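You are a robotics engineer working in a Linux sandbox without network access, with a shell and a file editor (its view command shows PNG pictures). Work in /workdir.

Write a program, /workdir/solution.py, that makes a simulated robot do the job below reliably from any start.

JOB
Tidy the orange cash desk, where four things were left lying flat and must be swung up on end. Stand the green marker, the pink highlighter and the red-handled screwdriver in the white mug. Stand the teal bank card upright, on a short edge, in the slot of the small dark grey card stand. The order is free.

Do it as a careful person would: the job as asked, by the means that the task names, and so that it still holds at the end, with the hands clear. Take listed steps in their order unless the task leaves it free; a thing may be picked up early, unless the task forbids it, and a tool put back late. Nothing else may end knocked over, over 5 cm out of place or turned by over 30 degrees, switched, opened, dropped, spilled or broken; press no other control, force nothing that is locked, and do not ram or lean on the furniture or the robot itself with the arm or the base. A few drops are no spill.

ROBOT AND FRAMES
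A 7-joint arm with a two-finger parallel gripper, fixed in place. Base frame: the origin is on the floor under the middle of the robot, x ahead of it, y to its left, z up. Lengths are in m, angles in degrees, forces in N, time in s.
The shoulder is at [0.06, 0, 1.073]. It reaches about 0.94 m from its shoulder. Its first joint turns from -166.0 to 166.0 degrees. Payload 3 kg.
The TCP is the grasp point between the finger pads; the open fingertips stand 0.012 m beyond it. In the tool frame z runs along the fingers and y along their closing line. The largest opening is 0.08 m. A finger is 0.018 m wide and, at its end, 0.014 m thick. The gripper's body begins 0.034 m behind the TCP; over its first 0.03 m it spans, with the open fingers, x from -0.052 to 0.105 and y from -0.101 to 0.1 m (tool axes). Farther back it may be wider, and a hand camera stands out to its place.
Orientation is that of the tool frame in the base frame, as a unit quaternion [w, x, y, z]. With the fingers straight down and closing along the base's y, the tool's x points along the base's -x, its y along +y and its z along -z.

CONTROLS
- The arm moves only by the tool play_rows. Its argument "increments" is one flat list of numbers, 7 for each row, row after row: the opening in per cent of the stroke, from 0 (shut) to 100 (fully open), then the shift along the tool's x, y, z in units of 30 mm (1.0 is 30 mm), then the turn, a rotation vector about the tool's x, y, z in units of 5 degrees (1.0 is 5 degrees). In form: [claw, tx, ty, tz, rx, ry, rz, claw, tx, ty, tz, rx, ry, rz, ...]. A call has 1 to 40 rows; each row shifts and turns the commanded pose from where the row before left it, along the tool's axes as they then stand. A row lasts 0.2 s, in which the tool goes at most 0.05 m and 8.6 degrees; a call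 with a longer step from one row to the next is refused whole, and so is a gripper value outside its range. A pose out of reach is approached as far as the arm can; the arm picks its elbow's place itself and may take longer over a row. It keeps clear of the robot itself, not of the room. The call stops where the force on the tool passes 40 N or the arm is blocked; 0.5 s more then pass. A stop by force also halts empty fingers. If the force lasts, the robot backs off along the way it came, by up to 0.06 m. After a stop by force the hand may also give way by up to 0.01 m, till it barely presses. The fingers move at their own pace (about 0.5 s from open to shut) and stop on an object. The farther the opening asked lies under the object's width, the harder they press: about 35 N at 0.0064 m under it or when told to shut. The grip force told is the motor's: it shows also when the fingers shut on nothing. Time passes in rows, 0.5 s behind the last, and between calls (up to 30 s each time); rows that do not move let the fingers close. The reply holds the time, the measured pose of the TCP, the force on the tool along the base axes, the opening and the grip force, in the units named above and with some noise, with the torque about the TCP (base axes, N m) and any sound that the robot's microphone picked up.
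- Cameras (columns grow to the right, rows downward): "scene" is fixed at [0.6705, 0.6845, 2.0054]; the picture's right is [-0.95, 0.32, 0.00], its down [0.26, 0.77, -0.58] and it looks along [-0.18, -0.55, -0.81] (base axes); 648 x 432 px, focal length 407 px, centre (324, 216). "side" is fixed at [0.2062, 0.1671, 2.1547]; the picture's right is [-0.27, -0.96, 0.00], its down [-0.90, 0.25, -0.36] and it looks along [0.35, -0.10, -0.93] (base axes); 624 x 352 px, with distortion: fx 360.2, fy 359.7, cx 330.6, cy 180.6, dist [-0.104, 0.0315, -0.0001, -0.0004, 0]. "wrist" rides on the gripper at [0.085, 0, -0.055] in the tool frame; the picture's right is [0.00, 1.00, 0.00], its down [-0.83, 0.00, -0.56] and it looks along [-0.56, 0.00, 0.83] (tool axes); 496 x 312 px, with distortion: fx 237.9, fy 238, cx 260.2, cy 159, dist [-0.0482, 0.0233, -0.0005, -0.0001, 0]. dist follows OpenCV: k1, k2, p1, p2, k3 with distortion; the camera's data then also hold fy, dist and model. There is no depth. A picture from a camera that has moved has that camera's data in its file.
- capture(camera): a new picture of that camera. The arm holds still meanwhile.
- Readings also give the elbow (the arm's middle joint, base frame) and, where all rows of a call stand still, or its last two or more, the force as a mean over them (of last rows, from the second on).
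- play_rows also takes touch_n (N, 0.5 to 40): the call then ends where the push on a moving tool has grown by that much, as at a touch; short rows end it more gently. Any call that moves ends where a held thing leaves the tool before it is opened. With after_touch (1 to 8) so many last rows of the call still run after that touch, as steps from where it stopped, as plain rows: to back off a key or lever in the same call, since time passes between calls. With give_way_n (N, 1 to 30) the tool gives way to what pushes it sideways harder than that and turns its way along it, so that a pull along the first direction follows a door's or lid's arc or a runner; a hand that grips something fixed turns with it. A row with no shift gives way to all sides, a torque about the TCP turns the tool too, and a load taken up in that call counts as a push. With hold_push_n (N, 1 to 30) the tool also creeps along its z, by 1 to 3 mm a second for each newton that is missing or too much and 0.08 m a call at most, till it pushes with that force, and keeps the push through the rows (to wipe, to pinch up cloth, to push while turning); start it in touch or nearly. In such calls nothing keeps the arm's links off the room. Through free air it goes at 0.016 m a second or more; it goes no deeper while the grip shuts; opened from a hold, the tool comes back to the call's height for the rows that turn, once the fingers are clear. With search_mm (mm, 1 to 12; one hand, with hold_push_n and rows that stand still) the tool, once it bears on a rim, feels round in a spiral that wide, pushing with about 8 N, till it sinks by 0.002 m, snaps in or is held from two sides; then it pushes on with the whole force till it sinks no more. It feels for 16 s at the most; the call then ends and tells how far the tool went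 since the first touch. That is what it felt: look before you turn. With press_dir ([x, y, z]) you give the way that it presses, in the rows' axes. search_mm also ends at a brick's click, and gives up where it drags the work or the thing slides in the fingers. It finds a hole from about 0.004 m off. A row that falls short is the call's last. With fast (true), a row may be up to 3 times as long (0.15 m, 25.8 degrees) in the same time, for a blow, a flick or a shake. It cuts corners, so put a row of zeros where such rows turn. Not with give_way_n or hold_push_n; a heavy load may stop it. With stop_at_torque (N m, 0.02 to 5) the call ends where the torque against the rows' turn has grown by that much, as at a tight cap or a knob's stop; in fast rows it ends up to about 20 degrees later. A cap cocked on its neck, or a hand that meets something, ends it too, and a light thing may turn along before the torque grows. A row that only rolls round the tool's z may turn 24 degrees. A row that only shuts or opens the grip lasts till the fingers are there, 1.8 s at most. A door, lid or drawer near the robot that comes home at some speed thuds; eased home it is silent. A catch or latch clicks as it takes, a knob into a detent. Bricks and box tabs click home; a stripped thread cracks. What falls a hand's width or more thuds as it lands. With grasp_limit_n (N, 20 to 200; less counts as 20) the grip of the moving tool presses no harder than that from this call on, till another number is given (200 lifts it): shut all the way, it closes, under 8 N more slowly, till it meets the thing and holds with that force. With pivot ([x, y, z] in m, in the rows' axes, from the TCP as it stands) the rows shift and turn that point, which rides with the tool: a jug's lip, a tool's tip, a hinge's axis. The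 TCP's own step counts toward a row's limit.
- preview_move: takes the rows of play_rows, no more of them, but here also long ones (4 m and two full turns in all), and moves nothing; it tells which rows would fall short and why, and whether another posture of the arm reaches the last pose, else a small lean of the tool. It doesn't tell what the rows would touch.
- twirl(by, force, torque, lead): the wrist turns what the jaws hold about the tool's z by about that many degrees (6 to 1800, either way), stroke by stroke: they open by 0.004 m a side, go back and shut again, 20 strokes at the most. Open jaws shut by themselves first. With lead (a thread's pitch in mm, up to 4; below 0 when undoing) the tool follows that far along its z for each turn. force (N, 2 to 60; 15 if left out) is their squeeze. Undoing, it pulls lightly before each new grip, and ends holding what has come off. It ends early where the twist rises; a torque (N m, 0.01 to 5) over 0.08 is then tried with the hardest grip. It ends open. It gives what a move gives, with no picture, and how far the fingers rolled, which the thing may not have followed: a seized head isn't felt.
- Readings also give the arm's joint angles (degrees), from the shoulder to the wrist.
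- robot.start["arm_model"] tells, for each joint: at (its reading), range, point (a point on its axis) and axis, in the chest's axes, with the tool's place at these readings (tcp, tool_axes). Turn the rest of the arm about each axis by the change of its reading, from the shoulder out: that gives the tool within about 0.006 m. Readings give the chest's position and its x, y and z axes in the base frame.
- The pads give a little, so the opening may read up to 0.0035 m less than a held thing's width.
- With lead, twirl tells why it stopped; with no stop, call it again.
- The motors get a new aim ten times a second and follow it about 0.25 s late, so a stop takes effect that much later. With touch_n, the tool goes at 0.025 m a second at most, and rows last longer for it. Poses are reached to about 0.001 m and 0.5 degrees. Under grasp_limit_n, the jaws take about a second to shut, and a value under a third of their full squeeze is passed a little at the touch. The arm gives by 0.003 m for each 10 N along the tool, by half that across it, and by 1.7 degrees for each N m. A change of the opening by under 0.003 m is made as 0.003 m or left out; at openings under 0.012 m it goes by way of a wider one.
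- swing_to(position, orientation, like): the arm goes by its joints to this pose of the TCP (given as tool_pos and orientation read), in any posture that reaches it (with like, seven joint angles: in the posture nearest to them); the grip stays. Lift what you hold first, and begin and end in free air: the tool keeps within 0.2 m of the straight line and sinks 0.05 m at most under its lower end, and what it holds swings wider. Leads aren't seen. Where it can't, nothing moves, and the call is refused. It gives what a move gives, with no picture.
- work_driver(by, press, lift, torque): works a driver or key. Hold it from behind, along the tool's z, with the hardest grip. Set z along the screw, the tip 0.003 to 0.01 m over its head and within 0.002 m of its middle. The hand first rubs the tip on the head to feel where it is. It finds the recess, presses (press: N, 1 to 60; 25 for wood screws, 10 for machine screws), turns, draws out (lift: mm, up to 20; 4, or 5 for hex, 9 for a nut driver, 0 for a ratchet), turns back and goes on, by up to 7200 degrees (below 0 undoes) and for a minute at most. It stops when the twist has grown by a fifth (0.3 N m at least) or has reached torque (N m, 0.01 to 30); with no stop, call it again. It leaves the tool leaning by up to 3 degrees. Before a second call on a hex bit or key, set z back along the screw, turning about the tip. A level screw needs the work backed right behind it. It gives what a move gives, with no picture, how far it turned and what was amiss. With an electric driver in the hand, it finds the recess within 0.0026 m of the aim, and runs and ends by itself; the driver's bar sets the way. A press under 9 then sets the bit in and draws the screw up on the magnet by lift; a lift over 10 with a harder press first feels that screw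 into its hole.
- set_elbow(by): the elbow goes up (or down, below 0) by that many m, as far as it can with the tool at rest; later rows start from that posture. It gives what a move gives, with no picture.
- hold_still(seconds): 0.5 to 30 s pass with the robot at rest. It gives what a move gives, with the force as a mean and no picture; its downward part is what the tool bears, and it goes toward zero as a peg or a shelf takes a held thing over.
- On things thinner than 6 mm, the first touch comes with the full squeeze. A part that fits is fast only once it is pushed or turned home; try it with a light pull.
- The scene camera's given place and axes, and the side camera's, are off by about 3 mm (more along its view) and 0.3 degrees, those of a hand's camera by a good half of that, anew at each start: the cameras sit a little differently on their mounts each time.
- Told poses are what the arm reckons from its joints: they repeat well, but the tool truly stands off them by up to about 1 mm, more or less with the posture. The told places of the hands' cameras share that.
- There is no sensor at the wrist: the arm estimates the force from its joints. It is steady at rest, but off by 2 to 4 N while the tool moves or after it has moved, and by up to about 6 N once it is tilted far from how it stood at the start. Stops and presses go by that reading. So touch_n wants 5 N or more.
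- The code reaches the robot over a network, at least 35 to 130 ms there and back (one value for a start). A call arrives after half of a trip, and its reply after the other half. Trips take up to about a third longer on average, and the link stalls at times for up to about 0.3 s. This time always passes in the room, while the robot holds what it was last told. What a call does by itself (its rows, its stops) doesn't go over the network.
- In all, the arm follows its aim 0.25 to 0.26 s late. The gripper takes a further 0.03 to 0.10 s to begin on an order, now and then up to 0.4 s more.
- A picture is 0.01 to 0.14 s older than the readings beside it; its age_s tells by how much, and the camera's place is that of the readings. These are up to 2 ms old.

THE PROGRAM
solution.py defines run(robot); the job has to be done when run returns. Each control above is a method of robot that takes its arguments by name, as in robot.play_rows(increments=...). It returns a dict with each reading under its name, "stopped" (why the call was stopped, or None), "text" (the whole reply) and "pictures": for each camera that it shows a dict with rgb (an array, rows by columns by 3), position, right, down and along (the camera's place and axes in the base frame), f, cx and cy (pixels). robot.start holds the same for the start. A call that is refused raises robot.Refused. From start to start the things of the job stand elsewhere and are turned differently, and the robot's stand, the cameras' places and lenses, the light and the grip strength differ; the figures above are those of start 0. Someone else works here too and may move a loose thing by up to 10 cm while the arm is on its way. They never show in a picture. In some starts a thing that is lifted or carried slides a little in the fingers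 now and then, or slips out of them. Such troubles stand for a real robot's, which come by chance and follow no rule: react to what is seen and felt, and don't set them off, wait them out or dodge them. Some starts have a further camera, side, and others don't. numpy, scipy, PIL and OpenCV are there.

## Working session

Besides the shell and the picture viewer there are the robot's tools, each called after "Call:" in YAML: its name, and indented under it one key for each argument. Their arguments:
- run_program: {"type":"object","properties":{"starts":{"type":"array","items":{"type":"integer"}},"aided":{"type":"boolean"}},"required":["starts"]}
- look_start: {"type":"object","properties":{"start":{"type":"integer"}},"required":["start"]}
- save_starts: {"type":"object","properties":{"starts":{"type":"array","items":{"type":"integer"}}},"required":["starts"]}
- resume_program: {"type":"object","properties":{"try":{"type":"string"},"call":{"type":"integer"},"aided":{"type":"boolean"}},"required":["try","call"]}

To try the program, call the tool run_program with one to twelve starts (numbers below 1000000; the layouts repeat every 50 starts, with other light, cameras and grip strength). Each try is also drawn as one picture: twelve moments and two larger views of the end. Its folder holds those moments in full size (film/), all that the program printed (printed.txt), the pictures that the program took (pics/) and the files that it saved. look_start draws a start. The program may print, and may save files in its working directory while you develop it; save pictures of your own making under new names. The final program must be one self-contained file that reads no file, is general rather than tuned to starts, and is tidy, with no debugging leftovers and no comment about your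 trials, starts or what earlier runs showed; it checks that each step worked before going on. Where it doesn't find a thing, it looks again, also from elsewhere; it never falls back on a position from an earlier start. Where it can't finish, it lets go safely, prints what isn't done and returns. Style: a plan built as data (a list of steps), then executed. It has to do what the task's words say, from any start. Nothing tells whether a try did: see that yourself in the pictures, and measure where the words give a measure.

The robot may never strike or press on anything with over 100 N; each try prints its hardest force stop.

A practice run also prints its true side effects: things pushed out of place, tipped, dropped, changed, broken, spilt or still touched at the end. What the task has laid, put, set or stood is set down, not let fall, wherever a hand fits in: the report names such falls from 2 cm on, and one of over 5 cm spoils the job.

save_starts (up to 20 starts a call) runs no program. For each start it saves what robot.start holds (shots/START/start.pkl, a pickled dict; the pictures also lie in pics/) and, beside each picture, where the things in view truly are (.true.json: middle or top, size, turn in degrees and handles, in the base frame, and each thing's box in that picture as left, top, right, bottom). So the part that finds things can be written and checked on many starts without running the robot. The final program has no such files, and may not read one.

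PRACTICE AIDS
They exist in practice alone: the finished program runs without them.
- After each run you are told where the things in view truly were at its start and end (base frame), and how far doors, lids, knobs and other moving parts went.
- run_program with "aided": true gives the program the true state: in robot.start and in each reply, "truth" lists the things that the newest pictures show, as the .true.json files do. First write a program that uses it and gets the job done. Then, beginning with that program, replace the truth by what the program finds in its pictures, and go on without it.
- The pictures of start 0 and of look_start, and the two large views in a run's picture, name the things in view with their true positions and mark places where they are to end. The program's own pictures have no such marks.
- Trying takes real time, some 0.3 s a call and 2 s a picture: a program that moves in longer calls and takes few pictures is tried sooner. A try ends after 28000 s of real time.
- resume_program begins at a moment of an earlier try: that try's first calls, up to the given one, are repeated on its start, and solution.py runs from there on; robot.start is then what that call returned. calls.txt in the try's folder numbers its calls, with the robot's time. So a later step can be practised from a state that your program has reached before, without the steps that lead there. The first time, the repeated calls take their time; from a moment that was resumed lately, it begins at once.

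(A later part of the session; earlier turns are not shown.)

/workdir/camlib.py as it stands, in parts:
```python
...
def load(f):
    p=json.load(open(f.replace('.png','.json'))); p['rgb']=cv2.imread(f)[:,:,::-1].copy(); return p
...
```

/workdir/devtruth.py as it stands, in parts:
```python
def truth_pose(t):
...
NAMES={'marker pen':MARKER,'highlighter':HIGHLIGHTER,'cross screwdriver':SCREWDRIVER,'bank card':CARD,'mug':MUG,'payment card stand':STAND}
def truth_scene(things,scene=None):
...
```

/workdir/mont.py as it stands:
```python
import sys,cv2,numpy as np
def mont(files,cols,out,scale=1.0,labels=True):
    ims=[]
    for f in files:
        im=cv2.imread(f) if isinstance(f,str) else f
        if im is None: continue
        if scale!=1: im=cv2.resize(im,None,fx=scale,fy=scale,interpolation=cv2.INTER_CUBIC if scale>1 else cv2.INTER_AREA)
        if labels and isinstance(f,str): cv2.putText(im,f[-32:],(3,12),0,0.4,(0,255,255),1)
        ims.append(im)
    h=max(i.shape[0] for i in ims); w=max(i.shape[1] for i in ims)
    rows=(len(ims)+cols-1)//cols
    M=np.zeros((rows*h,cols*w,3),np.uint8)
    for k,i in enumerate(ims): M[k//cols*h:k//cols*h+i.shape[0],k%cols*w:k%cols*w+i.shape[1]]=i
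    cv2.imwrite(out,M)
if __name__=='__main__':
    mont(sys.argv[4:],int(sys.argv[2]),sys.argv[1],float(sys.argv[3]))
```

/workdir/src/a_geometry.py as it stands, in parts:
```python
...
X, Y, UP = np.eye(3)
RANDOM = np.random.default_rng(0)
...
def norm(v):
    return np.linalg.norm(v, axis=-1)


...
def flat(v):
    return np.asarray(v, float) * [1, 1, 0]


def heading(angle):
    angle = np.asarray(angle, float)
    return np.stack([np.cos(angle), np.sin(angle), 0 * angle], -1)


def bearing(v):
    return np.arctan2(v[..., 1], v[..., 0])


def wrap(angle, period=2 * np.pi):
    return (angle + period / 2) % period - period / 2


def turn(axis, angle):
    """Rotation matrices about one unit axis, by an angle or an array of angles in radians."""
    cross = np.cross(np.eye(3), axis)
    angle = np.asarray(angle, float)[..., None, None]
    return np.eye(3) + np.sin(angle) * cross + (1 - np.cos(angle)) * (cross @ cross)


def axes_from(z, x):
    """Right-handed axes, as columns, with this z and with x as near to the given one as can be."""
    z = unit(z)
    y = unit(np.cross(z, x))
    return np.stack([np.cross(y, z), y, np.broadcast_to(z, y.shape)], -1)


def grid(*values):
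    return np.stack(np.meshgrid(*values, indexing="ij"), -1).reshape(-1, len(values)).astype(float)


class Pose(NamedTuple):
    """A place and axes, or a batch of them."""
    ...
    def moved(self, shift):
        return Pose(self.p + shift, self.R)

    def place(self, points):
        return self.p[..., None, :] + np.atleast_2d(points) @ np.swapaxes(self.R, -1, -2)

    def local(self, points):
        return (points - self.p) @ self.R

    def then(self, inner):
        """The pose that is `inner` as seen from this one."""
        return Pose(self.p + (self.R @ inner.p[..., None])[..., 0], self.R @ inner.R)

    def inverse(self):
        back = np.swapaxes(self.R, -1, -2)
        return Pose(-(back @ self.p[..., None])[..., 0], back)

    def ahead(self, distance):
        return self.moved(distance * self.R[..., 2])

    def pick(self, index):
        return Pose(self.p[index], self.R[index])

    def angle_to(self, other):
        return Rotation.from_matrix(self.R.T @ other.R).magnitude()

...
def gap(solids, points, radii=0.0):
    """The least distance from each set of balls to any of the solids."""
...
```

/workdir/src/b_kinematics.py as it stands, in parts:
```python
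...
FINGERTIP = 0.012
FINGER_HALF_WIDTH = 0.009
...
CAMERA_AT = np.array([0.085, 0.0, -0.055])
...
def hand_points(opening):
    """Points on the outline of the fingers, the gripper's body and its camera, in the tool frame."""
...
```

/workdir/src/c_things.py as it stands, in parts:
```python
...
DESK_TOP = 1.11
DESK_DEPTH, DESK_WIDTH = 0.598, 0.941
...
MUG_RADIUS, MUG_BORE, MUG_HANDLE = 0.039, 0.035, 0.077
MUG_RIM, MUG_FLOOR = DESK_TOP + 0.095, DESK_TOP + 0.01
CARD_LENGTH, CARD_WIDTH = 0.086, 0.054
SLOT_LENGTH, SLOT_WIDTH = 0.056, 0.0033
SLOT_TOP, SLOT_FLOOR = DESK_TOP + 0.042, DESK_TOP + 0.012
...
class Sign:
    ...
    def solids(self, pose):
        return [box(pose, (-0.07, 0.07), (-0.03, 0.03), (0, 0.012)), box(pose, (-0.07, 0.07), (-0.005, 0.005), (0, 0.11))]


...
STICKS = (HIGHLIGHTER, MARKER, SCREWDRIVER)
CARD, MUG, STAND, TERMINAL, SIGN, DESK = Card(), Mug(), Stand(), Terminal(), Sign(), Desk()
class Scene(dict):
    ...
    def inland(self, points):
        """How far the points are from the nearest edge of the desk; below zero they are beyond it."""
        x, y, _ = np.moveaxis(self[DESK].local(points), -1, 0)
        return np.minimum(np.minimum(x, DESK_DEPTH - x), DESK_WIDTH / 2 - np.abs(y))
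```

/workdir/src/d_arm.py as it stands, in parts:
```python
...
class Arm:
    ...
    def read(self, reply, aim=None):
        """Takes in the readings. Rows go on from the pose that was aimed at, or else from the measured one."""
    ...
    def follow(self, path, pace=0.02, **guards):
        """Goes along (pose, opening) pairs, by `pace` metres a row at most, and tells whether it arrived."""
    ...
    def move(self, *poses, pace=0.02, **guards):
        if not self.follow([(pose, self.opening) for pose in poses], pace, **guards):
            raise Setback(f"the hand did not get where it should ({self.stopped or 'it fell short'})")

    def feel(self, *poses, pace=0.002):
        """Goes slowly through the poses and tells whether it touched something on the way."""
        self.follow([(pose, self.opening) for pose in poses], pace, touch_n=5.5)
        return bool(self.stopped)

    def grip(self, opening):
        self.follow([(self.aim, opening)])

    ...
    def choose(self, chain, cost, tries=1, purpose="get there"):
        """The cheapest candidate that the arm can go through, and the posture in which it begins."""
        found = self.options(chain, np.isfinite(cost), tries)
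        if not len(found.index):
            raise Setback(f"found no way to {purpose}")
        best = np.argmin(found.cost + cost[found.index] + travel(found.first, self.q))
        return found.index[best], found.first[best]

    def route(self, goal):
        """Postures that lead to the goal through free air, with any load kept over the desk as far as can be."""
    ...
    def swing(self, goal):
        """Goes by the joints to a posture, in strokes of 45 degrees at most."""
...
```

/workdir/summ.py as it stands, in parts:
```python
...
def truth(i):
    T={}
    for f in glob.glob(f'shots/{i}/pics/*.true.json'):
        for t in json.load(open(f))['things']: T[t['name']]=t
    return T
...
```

View /workdir/runs/010_start0/film.png

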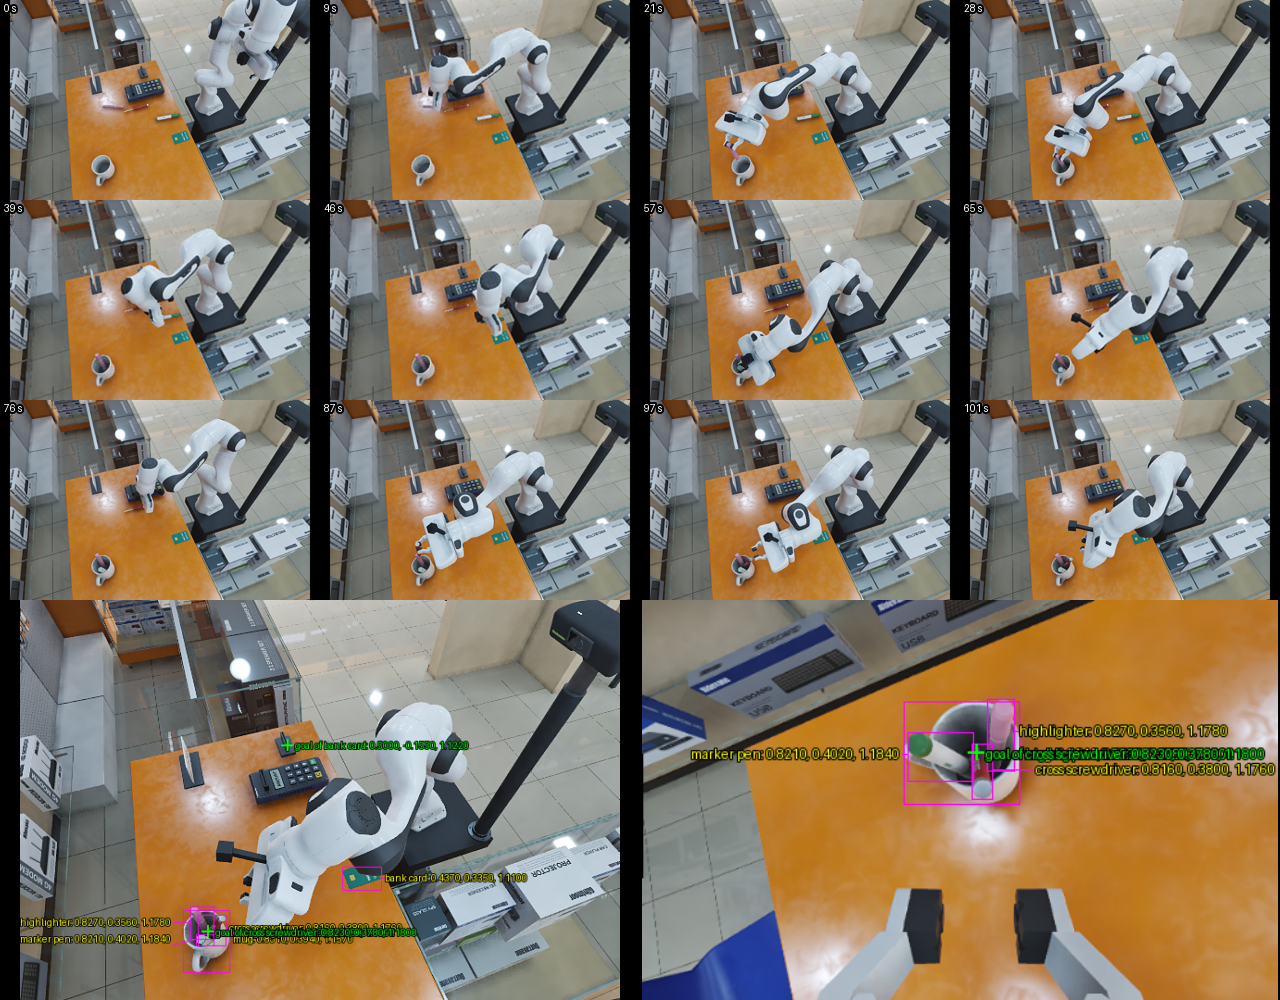

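```bash
cd /workdir && python3 - <<'E'
import pickle,cv2,numpy as np
from mont import mont
L=pickle.load(open('runs/010_start5/log.pkl','rb'))
seen=set()
for l in L:
    for t in l['truth']:
        if t['name'] not in seen and 'key' not in t['name']: seen.add(t['name']); print({k:v for k,v in t.items() if k!='box'})
L=pickle.load(open('runs/010_start0/log.pkl','rb'))
ims=[]
for l in L:
    if l['cam']=='wrist':
        im=l['pic']['rgb'][:,:,::-1].copy(); cv2.putText(im,l['tag'],(3,20),0,0.7,(0,255,255),2); ims.append(im)
mont(ims,4,'v/m.png',0.75)
E
```

```text
{'name': 'marker pen', 'centre': [0.456, -0.134, 1.119], 'size': [0.135, 0.02, 0.018], 'yaw': 48.0, 'tilt': 0, 'foot_top_z': [1.11, 1.128]}
{'name': 'mug', 'centre': [0.817, -0.383, 1.157], 'size': [0.116, 0.078, 0.095], 'yaw': 30.0, 'tilt': 0, 'foot_top_z': [1.11, 1.205], 'handles': [[0.863, -0.356, 1.165]]}
{'name': 'highlighter', 'centre': [0.564, -0.247, 1.118], 'size': [0.122, 0.017, 0.017], 'yaw': 128.0, 'tilt': 0, 'foot_top_z': [1.11, 1.127]}
{'name': 'cross screwdriver', 'centre': [0.462, -0.328, 1.117], 'size': [0.015, 0.015, 0.143], 'yaw': -135.0, 'tilt': 90, 'foot_top_z': [1.109, 1.125]}
{'name': 'bank card', 'centre': [0.511, -0.037, 1.11], 'size': [0.054, 0.001, 0.086], 'yaw': -135.0, 'tilt': 90, 'foot_top_z': [1.11, 1.111]}
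{'name': 'payment card stand first well', 'top': [0.209, -0.428, 1.122], 'size': [0.056, 0.003], 'yaw': -135.0}
{'name': 'cash desk upper drawer', 'centre': [0.691, -0.387, 0.926], 'handles': [[0.829, -0.525, 0.952]], 'moves': 'slides', 'axis': [0.71, -0.71, 0.0], 'now': 0.0, 'shut_open': [0.0, 0.328]}
{'name': 'card terminal', 'centre': [0.336, -0.343, 1.141], 'size': [0.1, 0.22, 0.062], 'yaw': -135.0, 'tilt': 0, 'foot_top_z': [1.11, 1.172]}
{'name': 'pay sign', 'centre': [0.421, -0.64, 1.153], 'size': [0.14, 0.06, 0.086], 'yaw': -135.0, 'tilt': 0, 'foot_top_z': [1.11, 1.196]}
```

View /workdir/v/m.png

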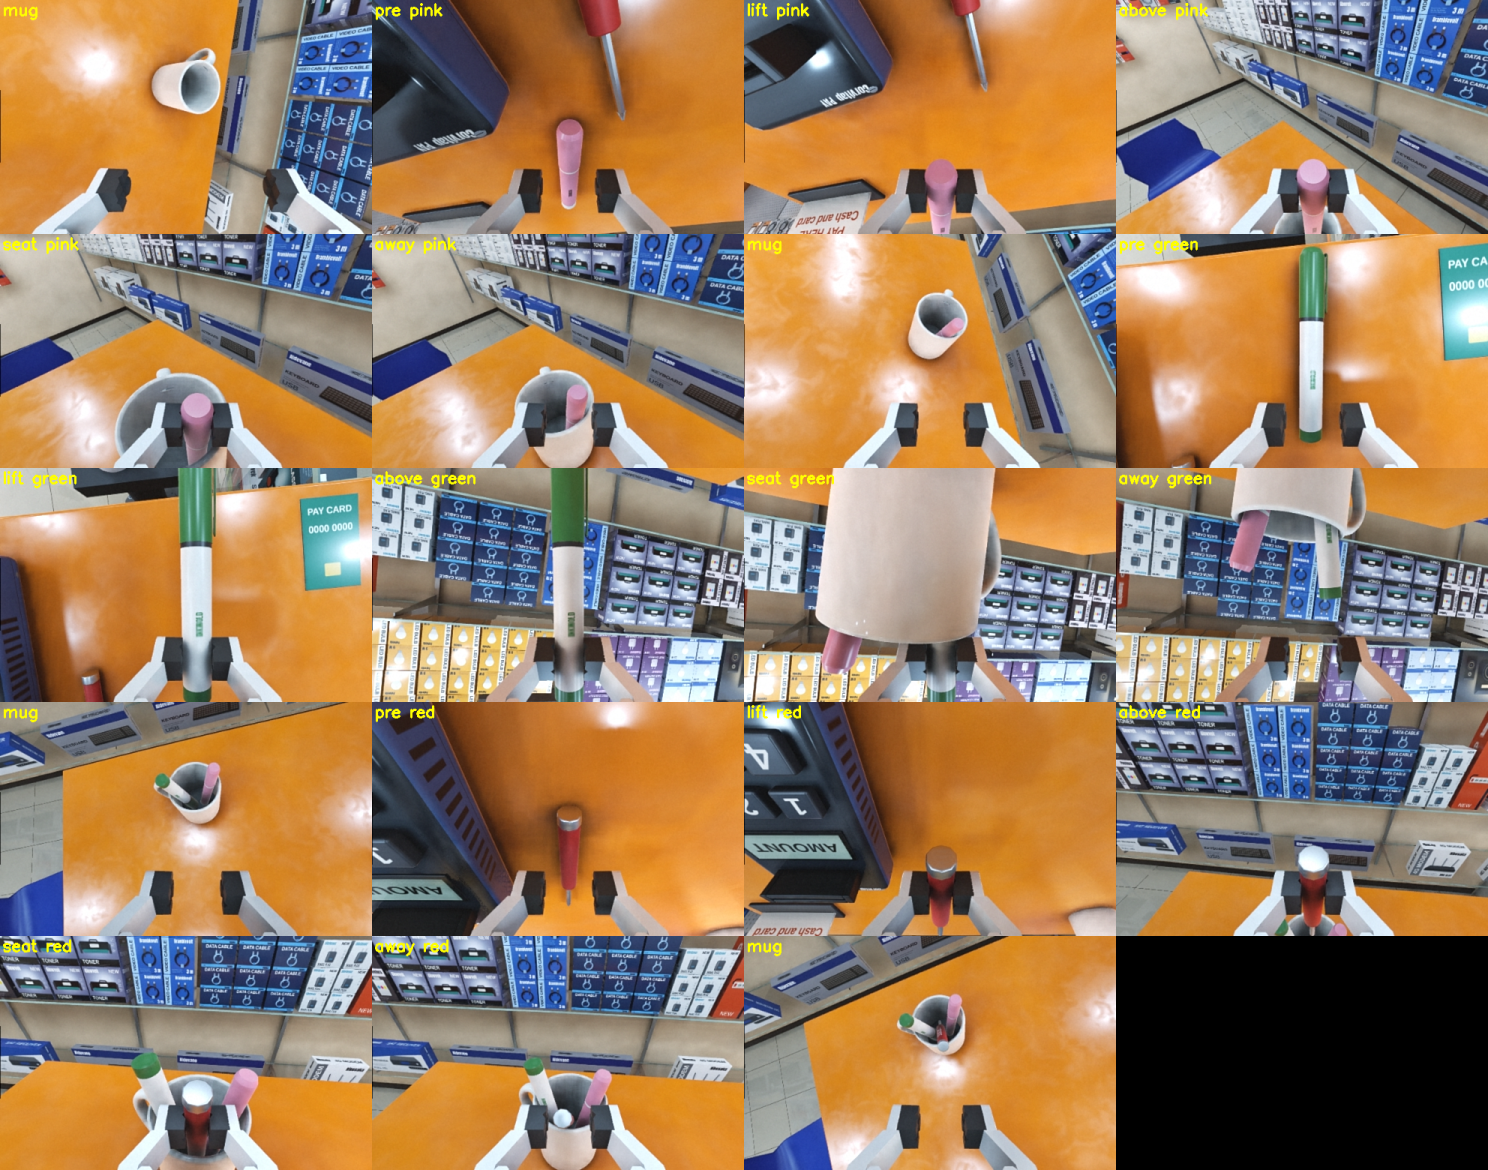

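```bash
cd /workdir && sed -i 's/MUG_RIM, MUG_FLOOR = DESK_TOP + 0.095, DESK_TOP + 0.01/MUG_RIM, MUG_FLOOR = DESK_TOP + 0.095, DESK_TOP + 0.0065/; s/(-0.005, 0.005), (0, 0.11))/(-0.005, 0.005), (0, 0.086))/' src/c_things.py && cat > src/g_card.py <<'E'
# ---------------------------------------------------------------- planning for the card

OVERHANG = 0.029
DRAG_OPENING = 0.014
SCOOP_OPENING = 0.028
SCOOP_DEPTH = 0.022
CARD_HOLD = 0.065


def lying_cards(centres, yaws):
    return Pose(flat(centres) + (DESK_TOP + 0.0005) * UP, axes_from(heading(yaws), heading(yaws + np.pi / 2)))


def facing_inward(scene, card):
    """The same lying card with its z away from the desk's near edge."""
    inward = bearing(scene[DESK].R[:, 0])
    return lying_cards(card.p, inward + wrap(bearing(card.R[:, 2]) - inward, np.pi))


def scoop_pose(cards, pitch, side, raised, opening=SCOOP_OPENING):
    """The pitched tool with its lower pad under the card's free end, which is raised about the other end."""
    pitch, side, raised = (np.asarray(value)[..., None] for value in (pitch, side, raised))
    inward = cards.R[..., 2]
    along, normal = np.cos(pitch) * inward - np.sin(pitch) * UP, np.sin(pitch) * inward + np.cos(pitch) * UP
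    free_end = cards.p + CARD_LENGTH * ((0.5 - np.cos(raised)) * inward + np.sin(raised) * UP)
    return Pose(free_end + opening / 2 * normal + (SCOOP_DEPTH - FINGERTIP) * along, axes_from(along, side * cards.R[..., 0]))


def scoop_chain(cards, pitch, side):
    """The tool before the card, round its free end, with that end raised, and with the card taken in over the desk."""
    under, raised = scoop_pose(cards, pitch, side, -0.045), scoop_pose(cards, pitch, side, pitch, 0)
    return [under.moved(-0.04 * cards.R[..., 2]), under, raised, raised.moved(0.06 * cards.R[..., 2] + 0.05 * UP)]


def plan_scoop(arm, scene, cards, cost):
    """Of these cards lying over the edge, the best to scoop, with the pitch, the camera's side and the posture."""
    index, pitch, side = grid(np.arange(len(cost)), np.radians([24, 30, 36, 42, 48]), (-1, 1)).T
    index = index.astype(int)
    chain = scoop_chain(cards.pick(index), pitch, side)
    points, solids = hand_points(SCOOP_OPENING), scene.solids(but=[CARD])
    room = np.minimum.reduce([gap(solids, poses.place(points[40:])) for poses in chain])
    outline = cards.pick(index).place(grid((-0.027, 0, 0.027), [0.005], np.linspace(-0.04, 0.09, 6)))
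    free = (room > 0.007) & (gap(scene.solids(but=[CARD, DESK]), outline) > 0.005)
    cost = np.where(free, cost[index] + 4 * (pitch - 0.4) ** 2 + 50 * np.maximum(0, 0.02 - room), np.inf)
    best, posture = arm.choose(chain, cost, 1 + 1200 // max(30, free.sum()), "scoop up the card")
    return cards.pick(index[best]), pitch[best], side[best], posture


def scoop_site(arm, scene):
    """Where the card should lie, part way over the desk's near edge."""
    desk = scene[DESK]
    now = desk.local(scene[CARD].p)[1]
    along = np.append(np.arange(0.06, DESK_WIDTH - 0.06, 0.03) - DESK_WIDTH / 2, now)
    cards = lying_cards(desk.place(grid([CARD_LENGTH / 2 - OVERHANG], along, [0])), bearing(desk.R[:, 0]) + 0 * along)
    return plan_scoop(arm, scene, cards, 2 * np.abs(along - now))[0]


def plan_drag(arm, scene, site):
    """Tool poses that slide the card under the fingertips to the site, or a good part of the way, and the posture."""
    card, others = facing_inward(scene, scene[CARD]), scene.solids(but=[CARD, DESK])
    start, goal = (np.append(pose.p, bearing(pose.R[:, 2])) for pose in (card, site))
    goal[3] = start[3] + wrap(goal[3] - start[3])
    outline = grid(np.linspace(-0.5, 0.5, 4) * CARD_WIDTH, [0.005], np.linspace(-0.5, 0.5, 5) * CARD_LENGTH)
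    least = min(0.004, gap(others, card.place(outline)) - 0.001)

    def slide(a, b, steps):
        states = a + np.linspace(0, 1, steps)[:, None, None] * (b - a)
        return lying_cards(states[..., :3], states[..., 3])

    def length(a, b):
        blocked = gap(others, slide(a, b, 12).place(outline)).min(0) < least
        return norm((b - a) * (1, 1, 0, 0.06)), blocked

    count = 700
    share = RANDOM.uniform(0.2, 1, (count, 1))
    stops = start + share * (goal - start) + RANDOM.normal(size=(count, 4)) * (0.1, 0.1, 0, 0.3) * RANDOM.random((count, 1))
    stops[:150] = goal
    (first, blocked), (rest, barred) = length(start, stops), length(stops, goal)
    cost = 4 * (first + 1.5 * rest) + 1.5 * (rest > 0) + 2 * barred
    usable = ~blocked & ((rest == 0) | ((scene.inland(stops[:, :3]) > 0.04) & (first > 0.03)))

    tilt, yaw = RANDOM.uniform(-0.3, 0.5, count), RANDOM.uniform(-np.pi, np.pi, count)
    axes = axes_from(-UP, heading(start[3] + yaw)) @ turn(Y, tilt)
    tip = np.stack([-FINGER_HALF_WIDTH * np.sign(tilt), 0 * tilt, FINGERTIP + 0 * tilt], 1)
    press = Pose(card.p + 0.006 * card.R[:, 2] - (axes @ tip[..., None])[..., 0], axes)
    tools = slide(start, stops, 7).then(card.inverse().then(press))
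    room = gap(others, tools.place(hand_points(DRAG_OPENING))).min(0)
    cost += 2 * tilt ** 2 + 0.3 * np.sin(yaw) ** 2 + 60 * np.maximum(0, 0.015 - room)
    chain = [press.moved(0.06 * UP), press, tools.pick(2), tools.pick(4), tools.pick(6)]
    best, posture = arm.choose(chain, np.where(usable & (room > 0.005), cost, np.inf), 3, "slide the card")
    return press.pick(best), tools.pick((6, best)), posture


def upright_tool(place, yaw):
    """The tool pointing down, holding an upright card whose lower edge has its middle at this place."""
    return Pose(place + CARD_HOLD * UP, axes_from(-UP, heading(yaw)))


def plan_squaring(arm, scene):
    """A free spot near the stand where the card can be stood on the desk, turned as it will go into the slot."""
    stand, count = scene[STAND], 300
    yaw = bearing(stand.R[:, 0]) + np.pi * RANDOM.integers(2, size=count)
    spots = stand.p + RANDOM.uniform(0.05, 0.25, (count, 1)) * heading(RANDOM.uniform(-np.pi, np.pi, count))
    tools, others = upright_tool(spots, yaw), scene.solids(but=[DESK])
    bare = gap(others, tools.place(grid(np.linspace(-0.09, 0.04, 6), [0], [CARD_HOLD - 0.005])))
    free = (gap(others, tools.place(hand_points(0.02))) > 0.02) & (bare > 0.02) & (scene.inland(spots) > 0.07)
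    cost = 4 * norm(spots - stand.p) + 20 * np.maximum(0, 0.04 - bare) + 10 * np.maximum(0, 0.11 - scene.inland(spots))
    over_slot = upright_tool(np.tile(flat(stand.p) + (SLOT_TOP + 0.01) * UP, (count, 1)), yaw)
    chain = [tools.moved(0.06 * UP), tools, over_slot]
    best, posture = arm.choose(chain, np.where(free, cost, np.inf), 6, "bring the card to its stand")
    return tools.pick(best), posture


def corner_first(slot, hold):
    """Tool poses that dip the card's camera-side corner into the slot, run it to the slot's end and right the card."""
    corner = hold.then(Pose(np.array([CARD_WIDTH / 2, 0, CARD_LENGTH / 2]), np.eye(3)))
    end = SLOT_LENGTH / 2
    stages = ((end - 0.007, -0.004, 10), (end - 0.007, 0.004, 10), (end, 0.004, 10), (end, 0.007, 2), (end - 0.001, 0.009, 0))
    return [slot.then(Pose(np.array([x, 0, depth]), turn(Y, -np.radians(tilt)))).then(corner.inverse())
            for x, depth, tilt in stages]


E
cat > exp2.py <<'E'
import pickle, sys, time
LOG=[]
def viewpoint(arm, scene, target, distance=0.28):
    count=150
    slant=RANDOM.uniform(0,np.radians(50),(count,1))
    sight=np.sin(slant)*heading(bearing(target-arm.model.shoulder)+RANDOM.normal(0,0.8,count))-np.cos(slant)*UP
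    axes=axes_from(sight,heading(RANDOM.uniform(-np.pi,np.pi,count)))@turn(Y,np.radians(24))
    poses=Pose(target-distance*sight-axes@CAMERA_AT,axes)
    room=gap(scene.solids(),poses.place(hand_points(arm.opening)))
    return arm.choose([poses],np.where(room>0.05,slant[:,0]**2,np.inf),2)[1]
def run(robot):
    sys.stdout=open('out.txt','w',buffering=1); np.set_printoptions(suppress=True,linewidth=200,precision=4)
    scene=truth_scene(robot.start['truth']); arm=Arm(robot,scene)
    def cap(tag,*cams):
        T={}
        for c in cams:
            r=robot.capture(camera=c); LOG.append(dict(tag=tag,cam=c,pic=r['pictures'][c],truth=r['truth'],q=arm.q,tool=tuple(arm.tool),width=arm.width))
            T.update({t['name']:t for t in r['truth']})
        return {NAMES[n]:t for n,t in T.items() if n in NAMES}
    def inhand(T):
        if CARD in T: return (arm.tool.local(np.array(T[CARD]['centre']))*1000).round(1),T[CARD]['yaw'],T[CARD]['tilt'],T[CARD]['foot_top_z'],arm.width,arm.squeeze
    try:
      arm.grip(0); print('empty',arm.width,arm.squeeze); arm.grip(0); print('empty',arm.width,arm.squeeze)
      arm.grip(DRAG_OPENING)
      arm.swing(viewpoint(arm,scene,scene[STAND].p+0.04*UP,0.25)); cap('stand','wrist')
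      for attempt in range(3):
          try:
            site=None
            for k in range(6):
                arm.grip(DRAG_OPENING)
                arm.swing(viewpoint(arm,scene,scene[CARD].p,0.25)); T=cap('card','wrist','scene','side'); scene[CARD]=facing_inward(scene,truth_pose(T[CARD]))
                site=site or scoop_site(arm,scene); off=site.local(scene[CARD].p); print('card off',(off*1000).round(1),np.degrees(site.angle_to(scene[CARD])).round(),'site',scene[DESK].local(site.p),T[CARD]['foot_top_z'])
                if abs(off[2])<0.003 and abs(off[0])<0.01 and site.angle_to(scene[CARD])<0.1: break
                press,stop,q=plan_drag(arm,scene,site); arm.swing(q); arm.move(press.moved(0.02*UP)); T=cap('pre card','wrist')
                if CARD not in T or norm(truth_pose(T[CARD]).p-scene[CARD].p)>0.003: print('MOVED'); arm.move(press.moved(0.06*UP)); continue
                arm.move(press.moved(0.002*UP),pace=0.004)
                arm.follow([(arm.aim,arm.opening)]*4,hold_push_n=5); print(' press',arm.tool.p-press.p,arm.force,'tilt',np.degrees(np.arccos(-press.R[2,2])).round(),np.degrees(arm.q).round())
                arm.aim=press; arm.follow([(stop,arm.opening)],0.003,hold_push_n=5); print(' dragged',arm.tool.p-stop.p,arm.force,arm.stopped)
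                arm.aim=arm.tool; arm.follow([(arm.tool.moved(0.012*UP),arm.opening)],0.004); arm.aim=arm.tool; arm.move(arm.tool.moved(0.05*UP))
            card,pitch,side,q=plan_scoop(arm,scene,scene[CARD].pick(None),np.zeros(1)); print('scoop',np.degrees(pitch),side,np.degrees(q).round())
            before,under,raised,taken=scoop_chain(card,pitch,side)
            arm.grip(SCOOP_OPENING); arm.swing(q); T=cap('before scoop','wrist','scene')
            if arm.feel(under,pace=0.004): print(' touch',arm.tool.p-under.p)
            arm.move(*[scoop_pose(card,pitch,side,a) for a in np.linspace(0,pitch,7)],pace=0.004)
            arm.follow([(scoop_pose(card,pitch,side,pitch,w),w) for w in (0.024,0.02,0.016,0.012,0)],0.003); arm.grip(0)
            arm.load=CARD; scene.pop(CARD); arm.hold=Pose((CARD_LENGTH/2+FINGERTIP-SCOOP_DEPTH+0.012*pitch)*UP,np.eye(3)); print(' shut',arm.width,arm.squeeze,arm.hold.p)
            arm.move(taken,pace=0.01); T=cap('taken','wrist','scene'); print(' taken',inhand(T))
            spot,q=plan_squaring(arm,scene); print(' spot',scene[DESK].local(spot.p),np.degrees(q).round()); arm.swing(q)
            arm.move(spot.moved(0.03*UP)); t=arm.feel(spot); print(' square',t,((arm.tool.p-spot.p)*1000).round(1),arm.force,arm.squeeze)
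            arm.grip(0.012); arm.move(spot,pace=0.004); arm.grip(0); arm.move(spot.moved(0.015*UP)); T=cap('squared','wrist','scene'); print(' squared',inhand(T))
            arm.hold=Pose(arm.tool.local(np.array(T[CARD]['centre']))*[1,0,0]+(CARD_HOLD-CARD_LENGTH/2)*UP,np.eye(3))
            slot=Pose(flat(scene[STAND].p)+SLOT_TOP*UP,spot.R)
            look=upright_tool(slot.p+0.008*UP+0.009*slot.R[:,1],bearing(slot.R[:,0]))
            arm.move(spot.moved(0.06*UP),look.moved(0.01*UP),look); T=cap('slot','wrist'); print(' at slot',inhand(T))
            way=corner_first(slot,arm.hold); arm.move(way[0],pace=0.004); cap('corner','wrist')
            print(' err',(slot.local(arm.tool.ahead(CARD_HOLD).p)-slot.local(way[0].ahead(CARD_HOLD).p))*1000)
            t=arm.feel(*way[1:],way[-1].ahead(0.025)); print(' in',t,slot.local(arm.tool.then(arm.hold).ahead(CARD_LENGTH/2).p)*1000,arm.force)
            cap('in','wrist'); arm.grip(0.03); arm.load=None; arm.move(arm.aim.ahead(-0.07)); T=cap('done','wrist','scene'); print(' done',T.get(CARD),T.get(STAND))
            scene[CARD]=Pose(slot.p+0.013*UP,slot.R)
            break
          except (Setback,robot.Refused) as e:
            print('  SETBACK',e,arm.tool.p,arm.squeeze); arm.load=None; robot.hold_still(seconds=1); T=cap('lost','scene','side','wrist'); print(T.get(CARD)); scene[CARD]=truth_pose(T[CARD])
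      arm.swing(viewpoint(arm,scene,scene[STAND].p+0.06*UP)); T=cap('end','wrist')
    finally: pickle.dump(LOG,open('log.pkl','wb'))
E
cat src/a_geometry.py src/b_kinematics.py src/c_things.py src/d_arm.py src/f_sticks.py src/g_card.py devtruth.py exp2.py > solution.py
cat > t_plan2.py <<'E'
import pickle,time,sys
for f in ('src/a_geometry.py','src/b_kinematics.py','src/c_things.py','src/d_arm.py','src/g_card.py','devtruth.py'): exec(compile(open(f).read(),f,'exec'))
from summ import truth
np.set_printoptions(suppress=True,linewidth=200,precision=3)
class R: pass
for i in map(int,sys.argv[1:]):
    r=R(); r.start=pickle.load(open(f'shots/{i}/start.pkl','rb'))
    sc=truth_scene(truth(i).values()); arm=Arm(r,sc)
    for s in STICKS: sc.pop(s)
    try:
        t=time.time(); site=scoop_site(arm,sc); t1=time.time()
        press,stop,q=plan_drag(arm,sc,site); t2=time.time(); arm.q=q; sc[CARD]=site
        card,pitch,side,q2=plan_scoop(arm,sc,site.pick(None),np.zeros(1)); kn=arm.route(q2); t3=time.time(); sc.pop(CARD); arm.q=q2
        spot,q3=plan_squaring(arm,sc)
        print(i,sc[DESK].local(site.p)[1].round(3),sc[DESK].local(stop.p)[:2],np.degrees(pitch).round(),side,np.degrees(q2).astype(int),len(kn),sc[DESK].local(spot.p)[:2],np.degrees(q3).astype(int),f'{t1-t:.1f} {t2-t1:.1f} {t3-t2:.1f}')
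    except Setback as e: print(i,e)
E
python3 t_plan2.py 0 1 2 3 4 5 6 7 19 23 26 30
```

```text
0 0.1 [0.012 0.1  ] 30.0 -1.0 [ 57 -35   7 157 -70  51  19] 1 [ 0.185 -0.363] [  0  -6 -14 101  -1  84  75] 0.7 2.1 0.2
1 0.159 [0.028 0.159] 48.0 -1.0 [128 -18 -11 138 -53  58  11] 1 [ 0.182 -0.352] [ 64 -16 -26 110  -7  84  85] 0.4 1.6 0.0
2 0.34 [0.012 0.339] 48.0 -1.0 [ 69  21  62 102 -64  75  17] 4 [ 0.213 -0.361] [ 30  -8   2 104   0  84  78] 0.4 1.8 0.1
3 0.1 [0.012 0.1  ] 30.0 -1.0 [ 41 -28  24 150 -64  46  19] 1 [ 0.201 -0.37 ] [  6  -5 -16 100  -1  84  79] 0.5 1.7 0.2
4 0.1 [0.012 0.097] 30.0 -1.0 [ 52 -30  22 151 -60  54  20] 1 [ 0.197 -0.357] [-25 -15  12 110   3  84  76] 0.5 1.6 0.1
5 0.159 [0.028 0.16 ] 48.0 -1.0 [  8 -34  12 153 -42  48   0] 1 [ 0.217 -0.356] [-60  -4  -4  99   0  84  70] 0.3 1.2 0.1
6 0.1 [0.012 0.096] 30.0 -1.0 [ 45 -13  18 138 -72  50  22] 4 [ 0.183 -0.353] [ 0  0 -2 95  0 85 86] 0.3 1.3 0.1
7 0.1 [0.012 0.098] 30.0 -1.0 [ 55 -40  17 160 -60  53  17] 1 [ 0.229 -0.353] [  5  -8 -19 103  -2  84  76] 0.4 1.2 0.1
19 0.1 [0.012 0.098] 30.0 -1.0 [ 60 -16  10 140 -70  57  24] 1 [ 0.176 -0.342] [ 23 -12 -23 106  -4  84  91] 0.5 1.3 0.1
23 0.1 [0.028 0.099] 30.0 -1.0 [ 55 -29   0 153 -78  47  19] 4 [ 0.203 -0.361] [  7   6 -22  86   2  87  74] 0.3 1.3 0.2
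26 0.1 [0.029 0.102] 30.0 -1.0 [ 51 -20  25 143 -62  58  23] 1 [ 0.194 -0.359] [ 15 -17 -17 112  -5  84  89] 0.4 1.6 0.2
30 0.1 [0.029 0.101] 30.0 -1.0 [ 37 -22  21 146 -71  43  20] 4 [ 0.19 -0.35] [  3   1 -12  92   0  85  81] 0.4 1.4 0.1
```

Call:
run_program:
  starts: [1,3,5,6]
  aided: true

```text
start 1: the program ran to its end; ended at 103 s after 63 calls; force stops 0; side effects: bank card on the floor; bank card was dropped, not set down; picture: runs/011_start1/film.png
truly, at the start (base frame, m): marker pen middle [0.095, 0.472, 1.119], turned 43.0 degrees; mug middle [0.323, 0.81, 1.157], turned 120.0 degrees; highlighter middle [0.484, 0.512, 1.118], turned -45.0 degrees; cross screwdriver middle [0.328, 0.462, 1.117], turned -45.0 degrees; bank card middle [0.037, 0.511, 1.11], turned -45.0 degrees; payment card stand first well top [0.428, 0.209, 1.122], turned -45.0 degrees; card terminal clear key middle [0.266, 0.296, 1.153], slid to -0.0 (shut 0.0, open 0.003); card terminal seven key middle [0.284, 0.314, 1.153], slid to -0.0 (shut 0.0, open 0.003); card terminal four key middle [0.303, 0.332, 1.153], slid to -0.0 (shut 0.0, open 0.003); card terminal zero key middle [0.284, 0.277, 1.153], slid to -0.0 (shut 0.0, open 0.003); card terminal eight key middle [0.303, 0.296, 1.153], slid to -0.0 (shut 0.0, open 0.003); card terminal one key middle [0.321, 0.351, 1.153], slid to -0.0 (shut 0.0, open 0.003); card terminal five key middle [0.321, 0.314, 1.153], slid to -0.0 (shut 0.0, open 0.003); card terminal enter key middle [0.303, 0.259, 1.153], slid to -0.0 (shut 0.0, open 0.003); card terminal two key middle [0.339, 0.332, 1.153], slid to -0.0 (shut 0.0, open 0.003); card terminal nine key middle [0.321, 0.277, 1.153], slid to -0.0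 (shut 0.0, open 0.003)
truly, at the end (base frame, m): marker pen middle [0.095, 0.472, 1.119], turned 43.0 degrees; mug middle [0.323, 0.81, 1.157], turned 120.0 degrees; highlighter middle [0.484, 0.512, 1.118], turned -45.0 degrees; cross screwdriver middle [0.328, 0.462, 1.117], turned -45.0 degrees; bank card middle [0.002, 0.353, 0.0], turned -11.0 degrees; payment card stand first well top [0.428, 0.209, 1.122], turned -45.0 degrees; payment card stand middle [0.428, 0.209, 1.131], turned -45.0 degrees; card terminal three key middle [0.358, 0.314, 1.153], slid to -0.0 (shut 0.0, open 0.003); card terminal six key middle [0.339, 0.296, 1.153], slid to -0.0 (shut 0.0, open 0.003); card terminal nine key middle [0.321, 0.277, 1.153], slid to -0.0 (shut 0.0, open 0.003); card terminal enter key middle [0.303, 0.259, 1.153], slid to -0.0 (shut 0.0, open 0.003); card terminal two key middle [0.339, 0.332, 1.153], slid to -0.0 (shut 0.0, open 0.003); card terminal five key middle [0.321, 0.314, 1.153], slid to -0.0 (shut 0.0, open 0.003); card terminal eight key middle [0.303, 0.296, 1.153], slid to -0.0 (shut 0.0, open 0.003); card terminal zero key middle [0.284, 0.277, 1.153], slid to -0.0 (shut 0.0, open 0.003); card terminal middle [0.343, 0.336, 1.141], turned -45.0 degrees
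truly, parts that move: card terminal clear key slides from 0 (shut) to 3 (open) mm: -0 at the start, -0 to -0 on the way, -0 at the end; card terminal seven key slides from 0 (shut) to 3 (open) mm: -0 at the start, -0 to -0 on the way, -0 at the end; card terminal four key slides from 0 (shut) to 3 (open) mm: -0 at the start, -0 to -0 on the way, -0 at the end; card terminal zero key slides from 0 (shut) to 3 (open) mm: -0 at the start, -0 to -0 on the way, -0 at the end; card terminal eight key slides from 0 (shut) to 3 (open) mm: -0 at the start, -0 to -0 on the way, -0 at the end; card terminal one key slides from 0 (shut) to 3 (open) mm: -0 at the start, -0 to -0 on the way, -0 at the end; card terminal five key slides from 0 (shut) to 3 (open) mm: -0 at the start, -0 to -0 on the way, -0 at the end; card terminal enter key slides from 0 (shut) to 3 (open) mm: -0 at the start, -0 to -0 on the way, -0 at the end

start 3: the program ran to its end; ended at 75 s after 61 calls; force stops 0; side effects: none; picture: runs/011_start3/film.png
truly, at the start (base frame, m): marker pen middle [0.429, 0.224, 1.119], turned 42.0 degrees; mug middle [0.679, 0.556, 1.157], turned 53.0 degrees; highlighter middle [0.534, 0.449, 1.118], turned -138.0 degrees; cross screwdriver middle [0.609, 0.145, 1.117], turned -90.0 degrees; bank card middle [0.437, 0.385, 1.11], turned -90.0 degrees; payment card stand first well top [0.5, -0.105, 1.122], turned -90.0 degrees; card terminal enter key middle [0.447, 0.019, 1.153], slid to -0.0 (shut 0.0, open 0.003); card terminal nine key middle [0.473, 0.019, 1.153], slid to -0.0 (shut 0.0, open 0.003); payment card stand middle [0.5, -0.105, 1.131], turned -90.0 degrees; card terminal zero key middle [0.447, 0.045, 1.153], slid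 to -0.0 (shut 0.0, open 0.003); card terminal six key middle [0.499, 0.019, 1.153], slid to -0.0 (shut 0.0, open 0.003); card terminal eight key middle [0.473, 0.045, 1.153], slid to -0.0 (shut 0.0, open 0.003); card terminal three key middle [0.525, 0.019, 1.153], slid to -0.0 (shut 0.0, open 0.003); card terminal five key middle [0.499, 0.045, 1.153], slid to -0.0 (shut 0.0, open 0.003); card terminal clear key middle [0.447, 0.071, 1.153], slid to -0.0 (shut 0.0, open 0.003); card terminal seven key middle [0.473, 0.071, 1.153], slid to -0.0 (shut 0.0, open 0.003)
truly, at the end (base frame, m): marker pen middle [0.429, 0.224, 1.119], turned 42.0 degrees; mug middle [0.679, 0.556, 1.157], turned 53.0 degrees; highlighter middle [0.534, 0.449, 1.118], turned -138.0 degrees; cross screwdriver middle [0.609, 0.145, 1.117], turned -90.0 degrees; bank card middle [0.498, -0.105, 1.165], turned 90.0 degrees; payment card stand first well top [0.5, -0.104, 1.122], turned -90.0 degrees; payment card stand middle [0.5, -0.104, 1.131], turned -90.0 degrees; card terminal nine key middle [0.473, 0.019, 1.153], slid to -0.0 (shut 0.0, open 0.003); card terminal six key middle [0.499, 0.019, 1.153], slid to -0.0 (shut 0.0, open 0.003); card terminal enter key middle [0.447, 0.019, 1.153], slid to -0.0 (shut 0.0, open 0.003); card terminal three key middle [0.525, 0.019, 1.153], slid to -0.0 (shut 0.0, open 0.003); card terminal eight key middle [0.473, 0.045, 1.153], slid to -0.0 (shut 0.0, open 0.003); card terminal five key middle [0.499, 0.045, 1.153], slid to -0.0 (shut 0.0, open 0.003); card terminal zero key middle [0.447, 0.045, 1.153], slid to -0.0 (shut 0.0, open 0.003); card terminal two key middle [0.525, 0.045, 1.153], slid to -0.0 (shut 0.0, open 0.003); card terminal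 seven key middle [0.473, 0.071, 1.153], slid to -0.0 (shut 0.0, open 0.003)
truly, parts that move: card terminal enter key slides from 0 (shut) to 3 (open) mm: -0 at the start, -0 to -0 on the way, -0 at the end; card terminal nine key slides from 0 (shut) to 3 (open) mm: -0 at the start, -0 to -0 on the way, -0 at the end; card terminal zero key slides from 0 (shut) to 3 (open) mm: -0 at the start, -0 to -0 on the way, -0 at the end; card terminal six key slides from 0 (shut) to 3 (open) mm: -0 at the start, -0 to -0 on the way, -0 at the end; card terminal eight key slides from 0 (shut) to 3 (open) mm: -0 at the start, -0 to -0 on the way, -0 at the end; card terminal three key slides from 0 (shut) to 3 (open) mm: -0 at the start, -0 to -0 on the way, -0 at the end; card terminal five key slides from 0 (shut) to 3 (open) mm: -0 at the start, -0 to -0 on the way, -0 at the end; card terminal clear key slides from 0 (shut) to 3 (open) mm: -0 at the start, -0 to -0 on the way, -0 at the end

start 5: the program ran to its end; ended at 172 s after 126 calls; force stops 0; side effects: none; picture: runs/011_start5/film.png
truly, at the start (base frame, m): marker pen middle [0.456, -0.134, 1.119], turned 48.0 degrees; mug middle [0.817, -0.383, 1.157], turned 30.0 degrees; highlighter middle [0.564, -0.247, 1.118], turned 128.0 degrees; cross screwdriver middle [0.462, -0.328, 1.117], turned -135.0 degrees; bank card middle [0.511, -0.037, 1.11], turned -135.0 degrees; payment card stand first well top [0.209, -0.428, 1.122], turned -135.0 degrees; card terminal clear key middle [0.296, -0.266, 1.153], slid to -0.0 (shut 0.0, open 0.003); card terminal seven key middle [0.314, -0.284, 1.153], slid to -0.0 (shut 0.0, open 0.003); card terminal four key middle [0.332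, -0.303, 1.153], slid to -0.0 (shut 0.0, open 0.003); card terminal zero key middle [0.277, -0.284, 1.153], slid to -0.0 (shut 0.0, open 0.003); card terminal one key middle [0.351, -0.321, 1.153], slid to -0.0 (shut 0.0, open 0.003); card terminal eight key middle [0.296, -0.303, 1.153], slid to -0.0 (shut 0.0, open 0.003); card terminal five key middle [0.314, -0.321, 1.153], slid to -0.0 (shut 0.0, open 0.003); card terminal enter key middle [0.259, -0.303, 1.153], slid to -0.0 (shut 0.0, open 0.003); card terminal two key middle [0.332, -0.339, 1.153], slid to -0.0 (shut 0.0, open 0.003); card terminal nine key middle [0.277, -0.321, 1.153], slid to -0.0 (shut 0.0, open 0.003)
truly, at the end (base frame, m): marker pen middle [0.456, -0.134, 1.119], turned 48.0 degrees; mug middle [0.817, -0.383, 1.157], turned 30.0 degrees; highlighter middle [0.564, -0.247, 1.118], turned 128.0 degrees; cross screwdriver middle [0.462, -0.328, 1.117], turned -135.0 degrees; bank card middle [0.21, -0.428, 1.165], turned 45.0 degrees; payment card stand first well top [0.21, -0.427, 1.122], turned -135.0 degrees; payment card stand middle [0.21, -0.427, 1.131], turned -135.0 degrees; card terminal nine key middle [0.277, -0.321, 1.153], slid to -0.0 (shut 0.0, open 0.003); card terminal enter key middle [0.259, -0.303, 1.153], slid to -0.0 (shut 0.0, open 0.003); card terminal six key middle [0.296, -0.339, 1.153], slid to -0.0 (shut 0.0, open 0.003); card terminal three key middle [0.314, -0.358, 1.153], slid to -0.0 (shut 0.0, open 0.003); card terminal eight key middle [0.296, -0.303, 1.153], slid to -0.0 (shut 0.0, open 0.003); card terminal zero key middle [0.277, -0.284, 1.153], slid to -0.0 (shut 0.0, open 0.003); card terminal five key middle [0.314, -0.321, 1.153], slid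 to -0.0 (shut 0.0, open 0.003); card terminal two key middle [0.332, -0.339, 1.153], slid to -0.0 (shut 0.0, open 0.003); card terminal seven key middle [0.314, -0.284, 1.153], slid to -0.0 (shut 0.0, open 0.003)
truly, parts that move: card terminal clear key slides from 0 (shut) to 3 (open) mm: -0 at the start, -0 to -0 on the way, -0 at the end; card terminal seven key slides from 0 (shut) to 3 (open) mm: -0 at the start, -0 to -0 on the way, -0 at the end; card terminal four key slides from 0 (shut) to 3 (open) mm: -0 at the start, -0 to -0 on the way, -0 at the end; card terminal zero key slides from 0 (shut) to 3 (open) mm: -0 at the start, -0 to -0 on the way, -0 at the end; card terminal one key slides from 0 (shut) to 3 (open) mm: -0 at the start, -0 to -0 on the way, -0 at the end; card terminal eight key slides from 0 (shut) to 3 (open) mm: -0 at the start, -0 to -0 on the way, -0 at the end; card terminal five key slides from 0 (shut) to 3 (open) mm: -0 at the start, -0 to -0 on the way, -0 at the end; card terminal enter key slides from 0 (shut) to 3 (open) mm: -0 at the start, -0 to -0 on the way, -0 at the end

start 6: the program ran to its end; ended at 70 s after 62 calls; force stops 0; side effects: none; picture: runs/011_start6/film.png
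truly, at the start (base frame, m): marker pen middle [0.504, 0.28, 1.119], turned -2.0 degrees; mug middle [0.744, 0.285, 1.157], turned 83.0 degrees; highlighter middle [0.721, 0.429, 1.118], turned 117.0 degrees; cross screwdriver middle [0.659, 0.195, 1.117], turned -90.0 degrees; bank card middle [0.487, 0.435, 1.11], turned -90.0 degrees; payment card stand first well top [0.55, -0.055, 1.122], turned -90.0 degrees; card terminal enter key middle [0.497, 0.069, 1.153], slid to -0.0 (shut 0.0, open 0.003); payment card stand middle [0.55, -0.055, 1.131], turned -90.0 degrees; card terminal nine key middle [0.523, 0.069, 1.153], slid to -0.0 (shut 0.0, open 0.003); card terminal zero key middle [0.497, 0.095, 1.153], slid to -0.0 (shut 0.0, open 0.003); card terminal six key middle [0.549, 0.069, 1.153], slid to -0.0 (shut 0.0, open 0.003); card terminal eight key middle [0.523, 0.095, 1.153], slid to -0.0 (shut 0.0, open 0.003); card terminal clear key middle [0.497, 0.121, 1.153], slid to -0.0 (shut 0.0, open 0.003); card terminal five key middle [0.549, 0.095, 1.153], slid to -0.0 (shut 0.0, open 0.003); card terminal three key middle [0.575, 0.069, 1.153], slid to -0.0 (shut 0.0, open 0.003); card terminal seven key middle [0.523, 0.121, 1.153], slid to -0.0 (shut 0.0, open 0.003)
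truly, at the end (base frame, m): marker pen middle [0.504, 0.28, 1.119], turned -2.0 degrees; mug middle [0.744, 0.285, 1.157], turned 83.0 degrees; highlighter middle [0.721, 0.429, 1.118], turned 117.0 degrees; cross screwdriver middle [0.659, 0.195, 1.117], turned -90.0 degrees; bank card middle [0.551, -0.055, 1.165], turned 90.0 degrees; payment card stand first well top [0.55, -0.056, 1.122], turned -90.0 degrees; card terminal nine key middle [0.523, 0.069, 1.153], slid to -0.0 (shut 0.0, open 0.003); card terminal six key middle [0.549, 0.069, 1.153], slid to -0.0 (shut 0.0, open 0.003); card terminal enter key middle [0.497, 0.069, 1.153], slid to -0.0 (shut 0.0, open 0.003); card terminal three key middle [0.575, 0.069, 1.153], slid to -0.0 (shut 0.0, open 0.003); card terminal eight key middle [0.523, 0.095, 1.153], slid to -0.0 (shut 0.0, open 0.003); card terminal five key middle [0.549, 0.095, 1.153], slid to -0.0 (shut 0.0, open 0.003); card terminal zero key middle [0.497, 0.095, 1.153], slid to -0.0 (shut 0.0, open 0.003); card terminal two key middle [0.575, 0.095, 1.153], slid to -0.0 (shut 0.0, open 0.003); card terminal seven key middle [0.523, 0.121, 1.153], slid to -0.0 (shut 0.0, open 0.003); card terminal four key middle [0.549, 0.121, 1.153], slid to -0.0 (shut 0.0, open 0.003)
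truly, parts that move: card terminal enter key slides from 0 (shut) to 3 (open) mm: -0 at the start, -0 to -0 on the way, -0 at the end; card terminal nine key slides from 0 (shut) to 3 (open) mm: -0 at the start, -0 to -0 on the way, -0 at the end; card terminal zero key slides from 0 (shut) to 3 (open) mm: -0 at the start, -0 to -0 on the way, -0 at the end; card terminal six key slides from 0 (shut) to 3 (open) mm: -0 at the start, -0 to -0 on the way, -0 at the end; card terminal eight key slides from 0 (shut) to 3 (open) mm: -0 at the start, -0 to -0 on the way, -0 at the end; card terminal clear key slides from 0 (shut) to 3 (open) mm: -0 at the start, -0 to -0 on the way, -0 at the end; card terminal five key slides from 0 (shut) to 3 (open) mm: -0 at the start, -0 to -0 on the way, -0 at the end; card terminal three key slides from 0 (shut) to 3 (open) mm: -0 at the start, -0 to -0 on the way, -0 at the end
```

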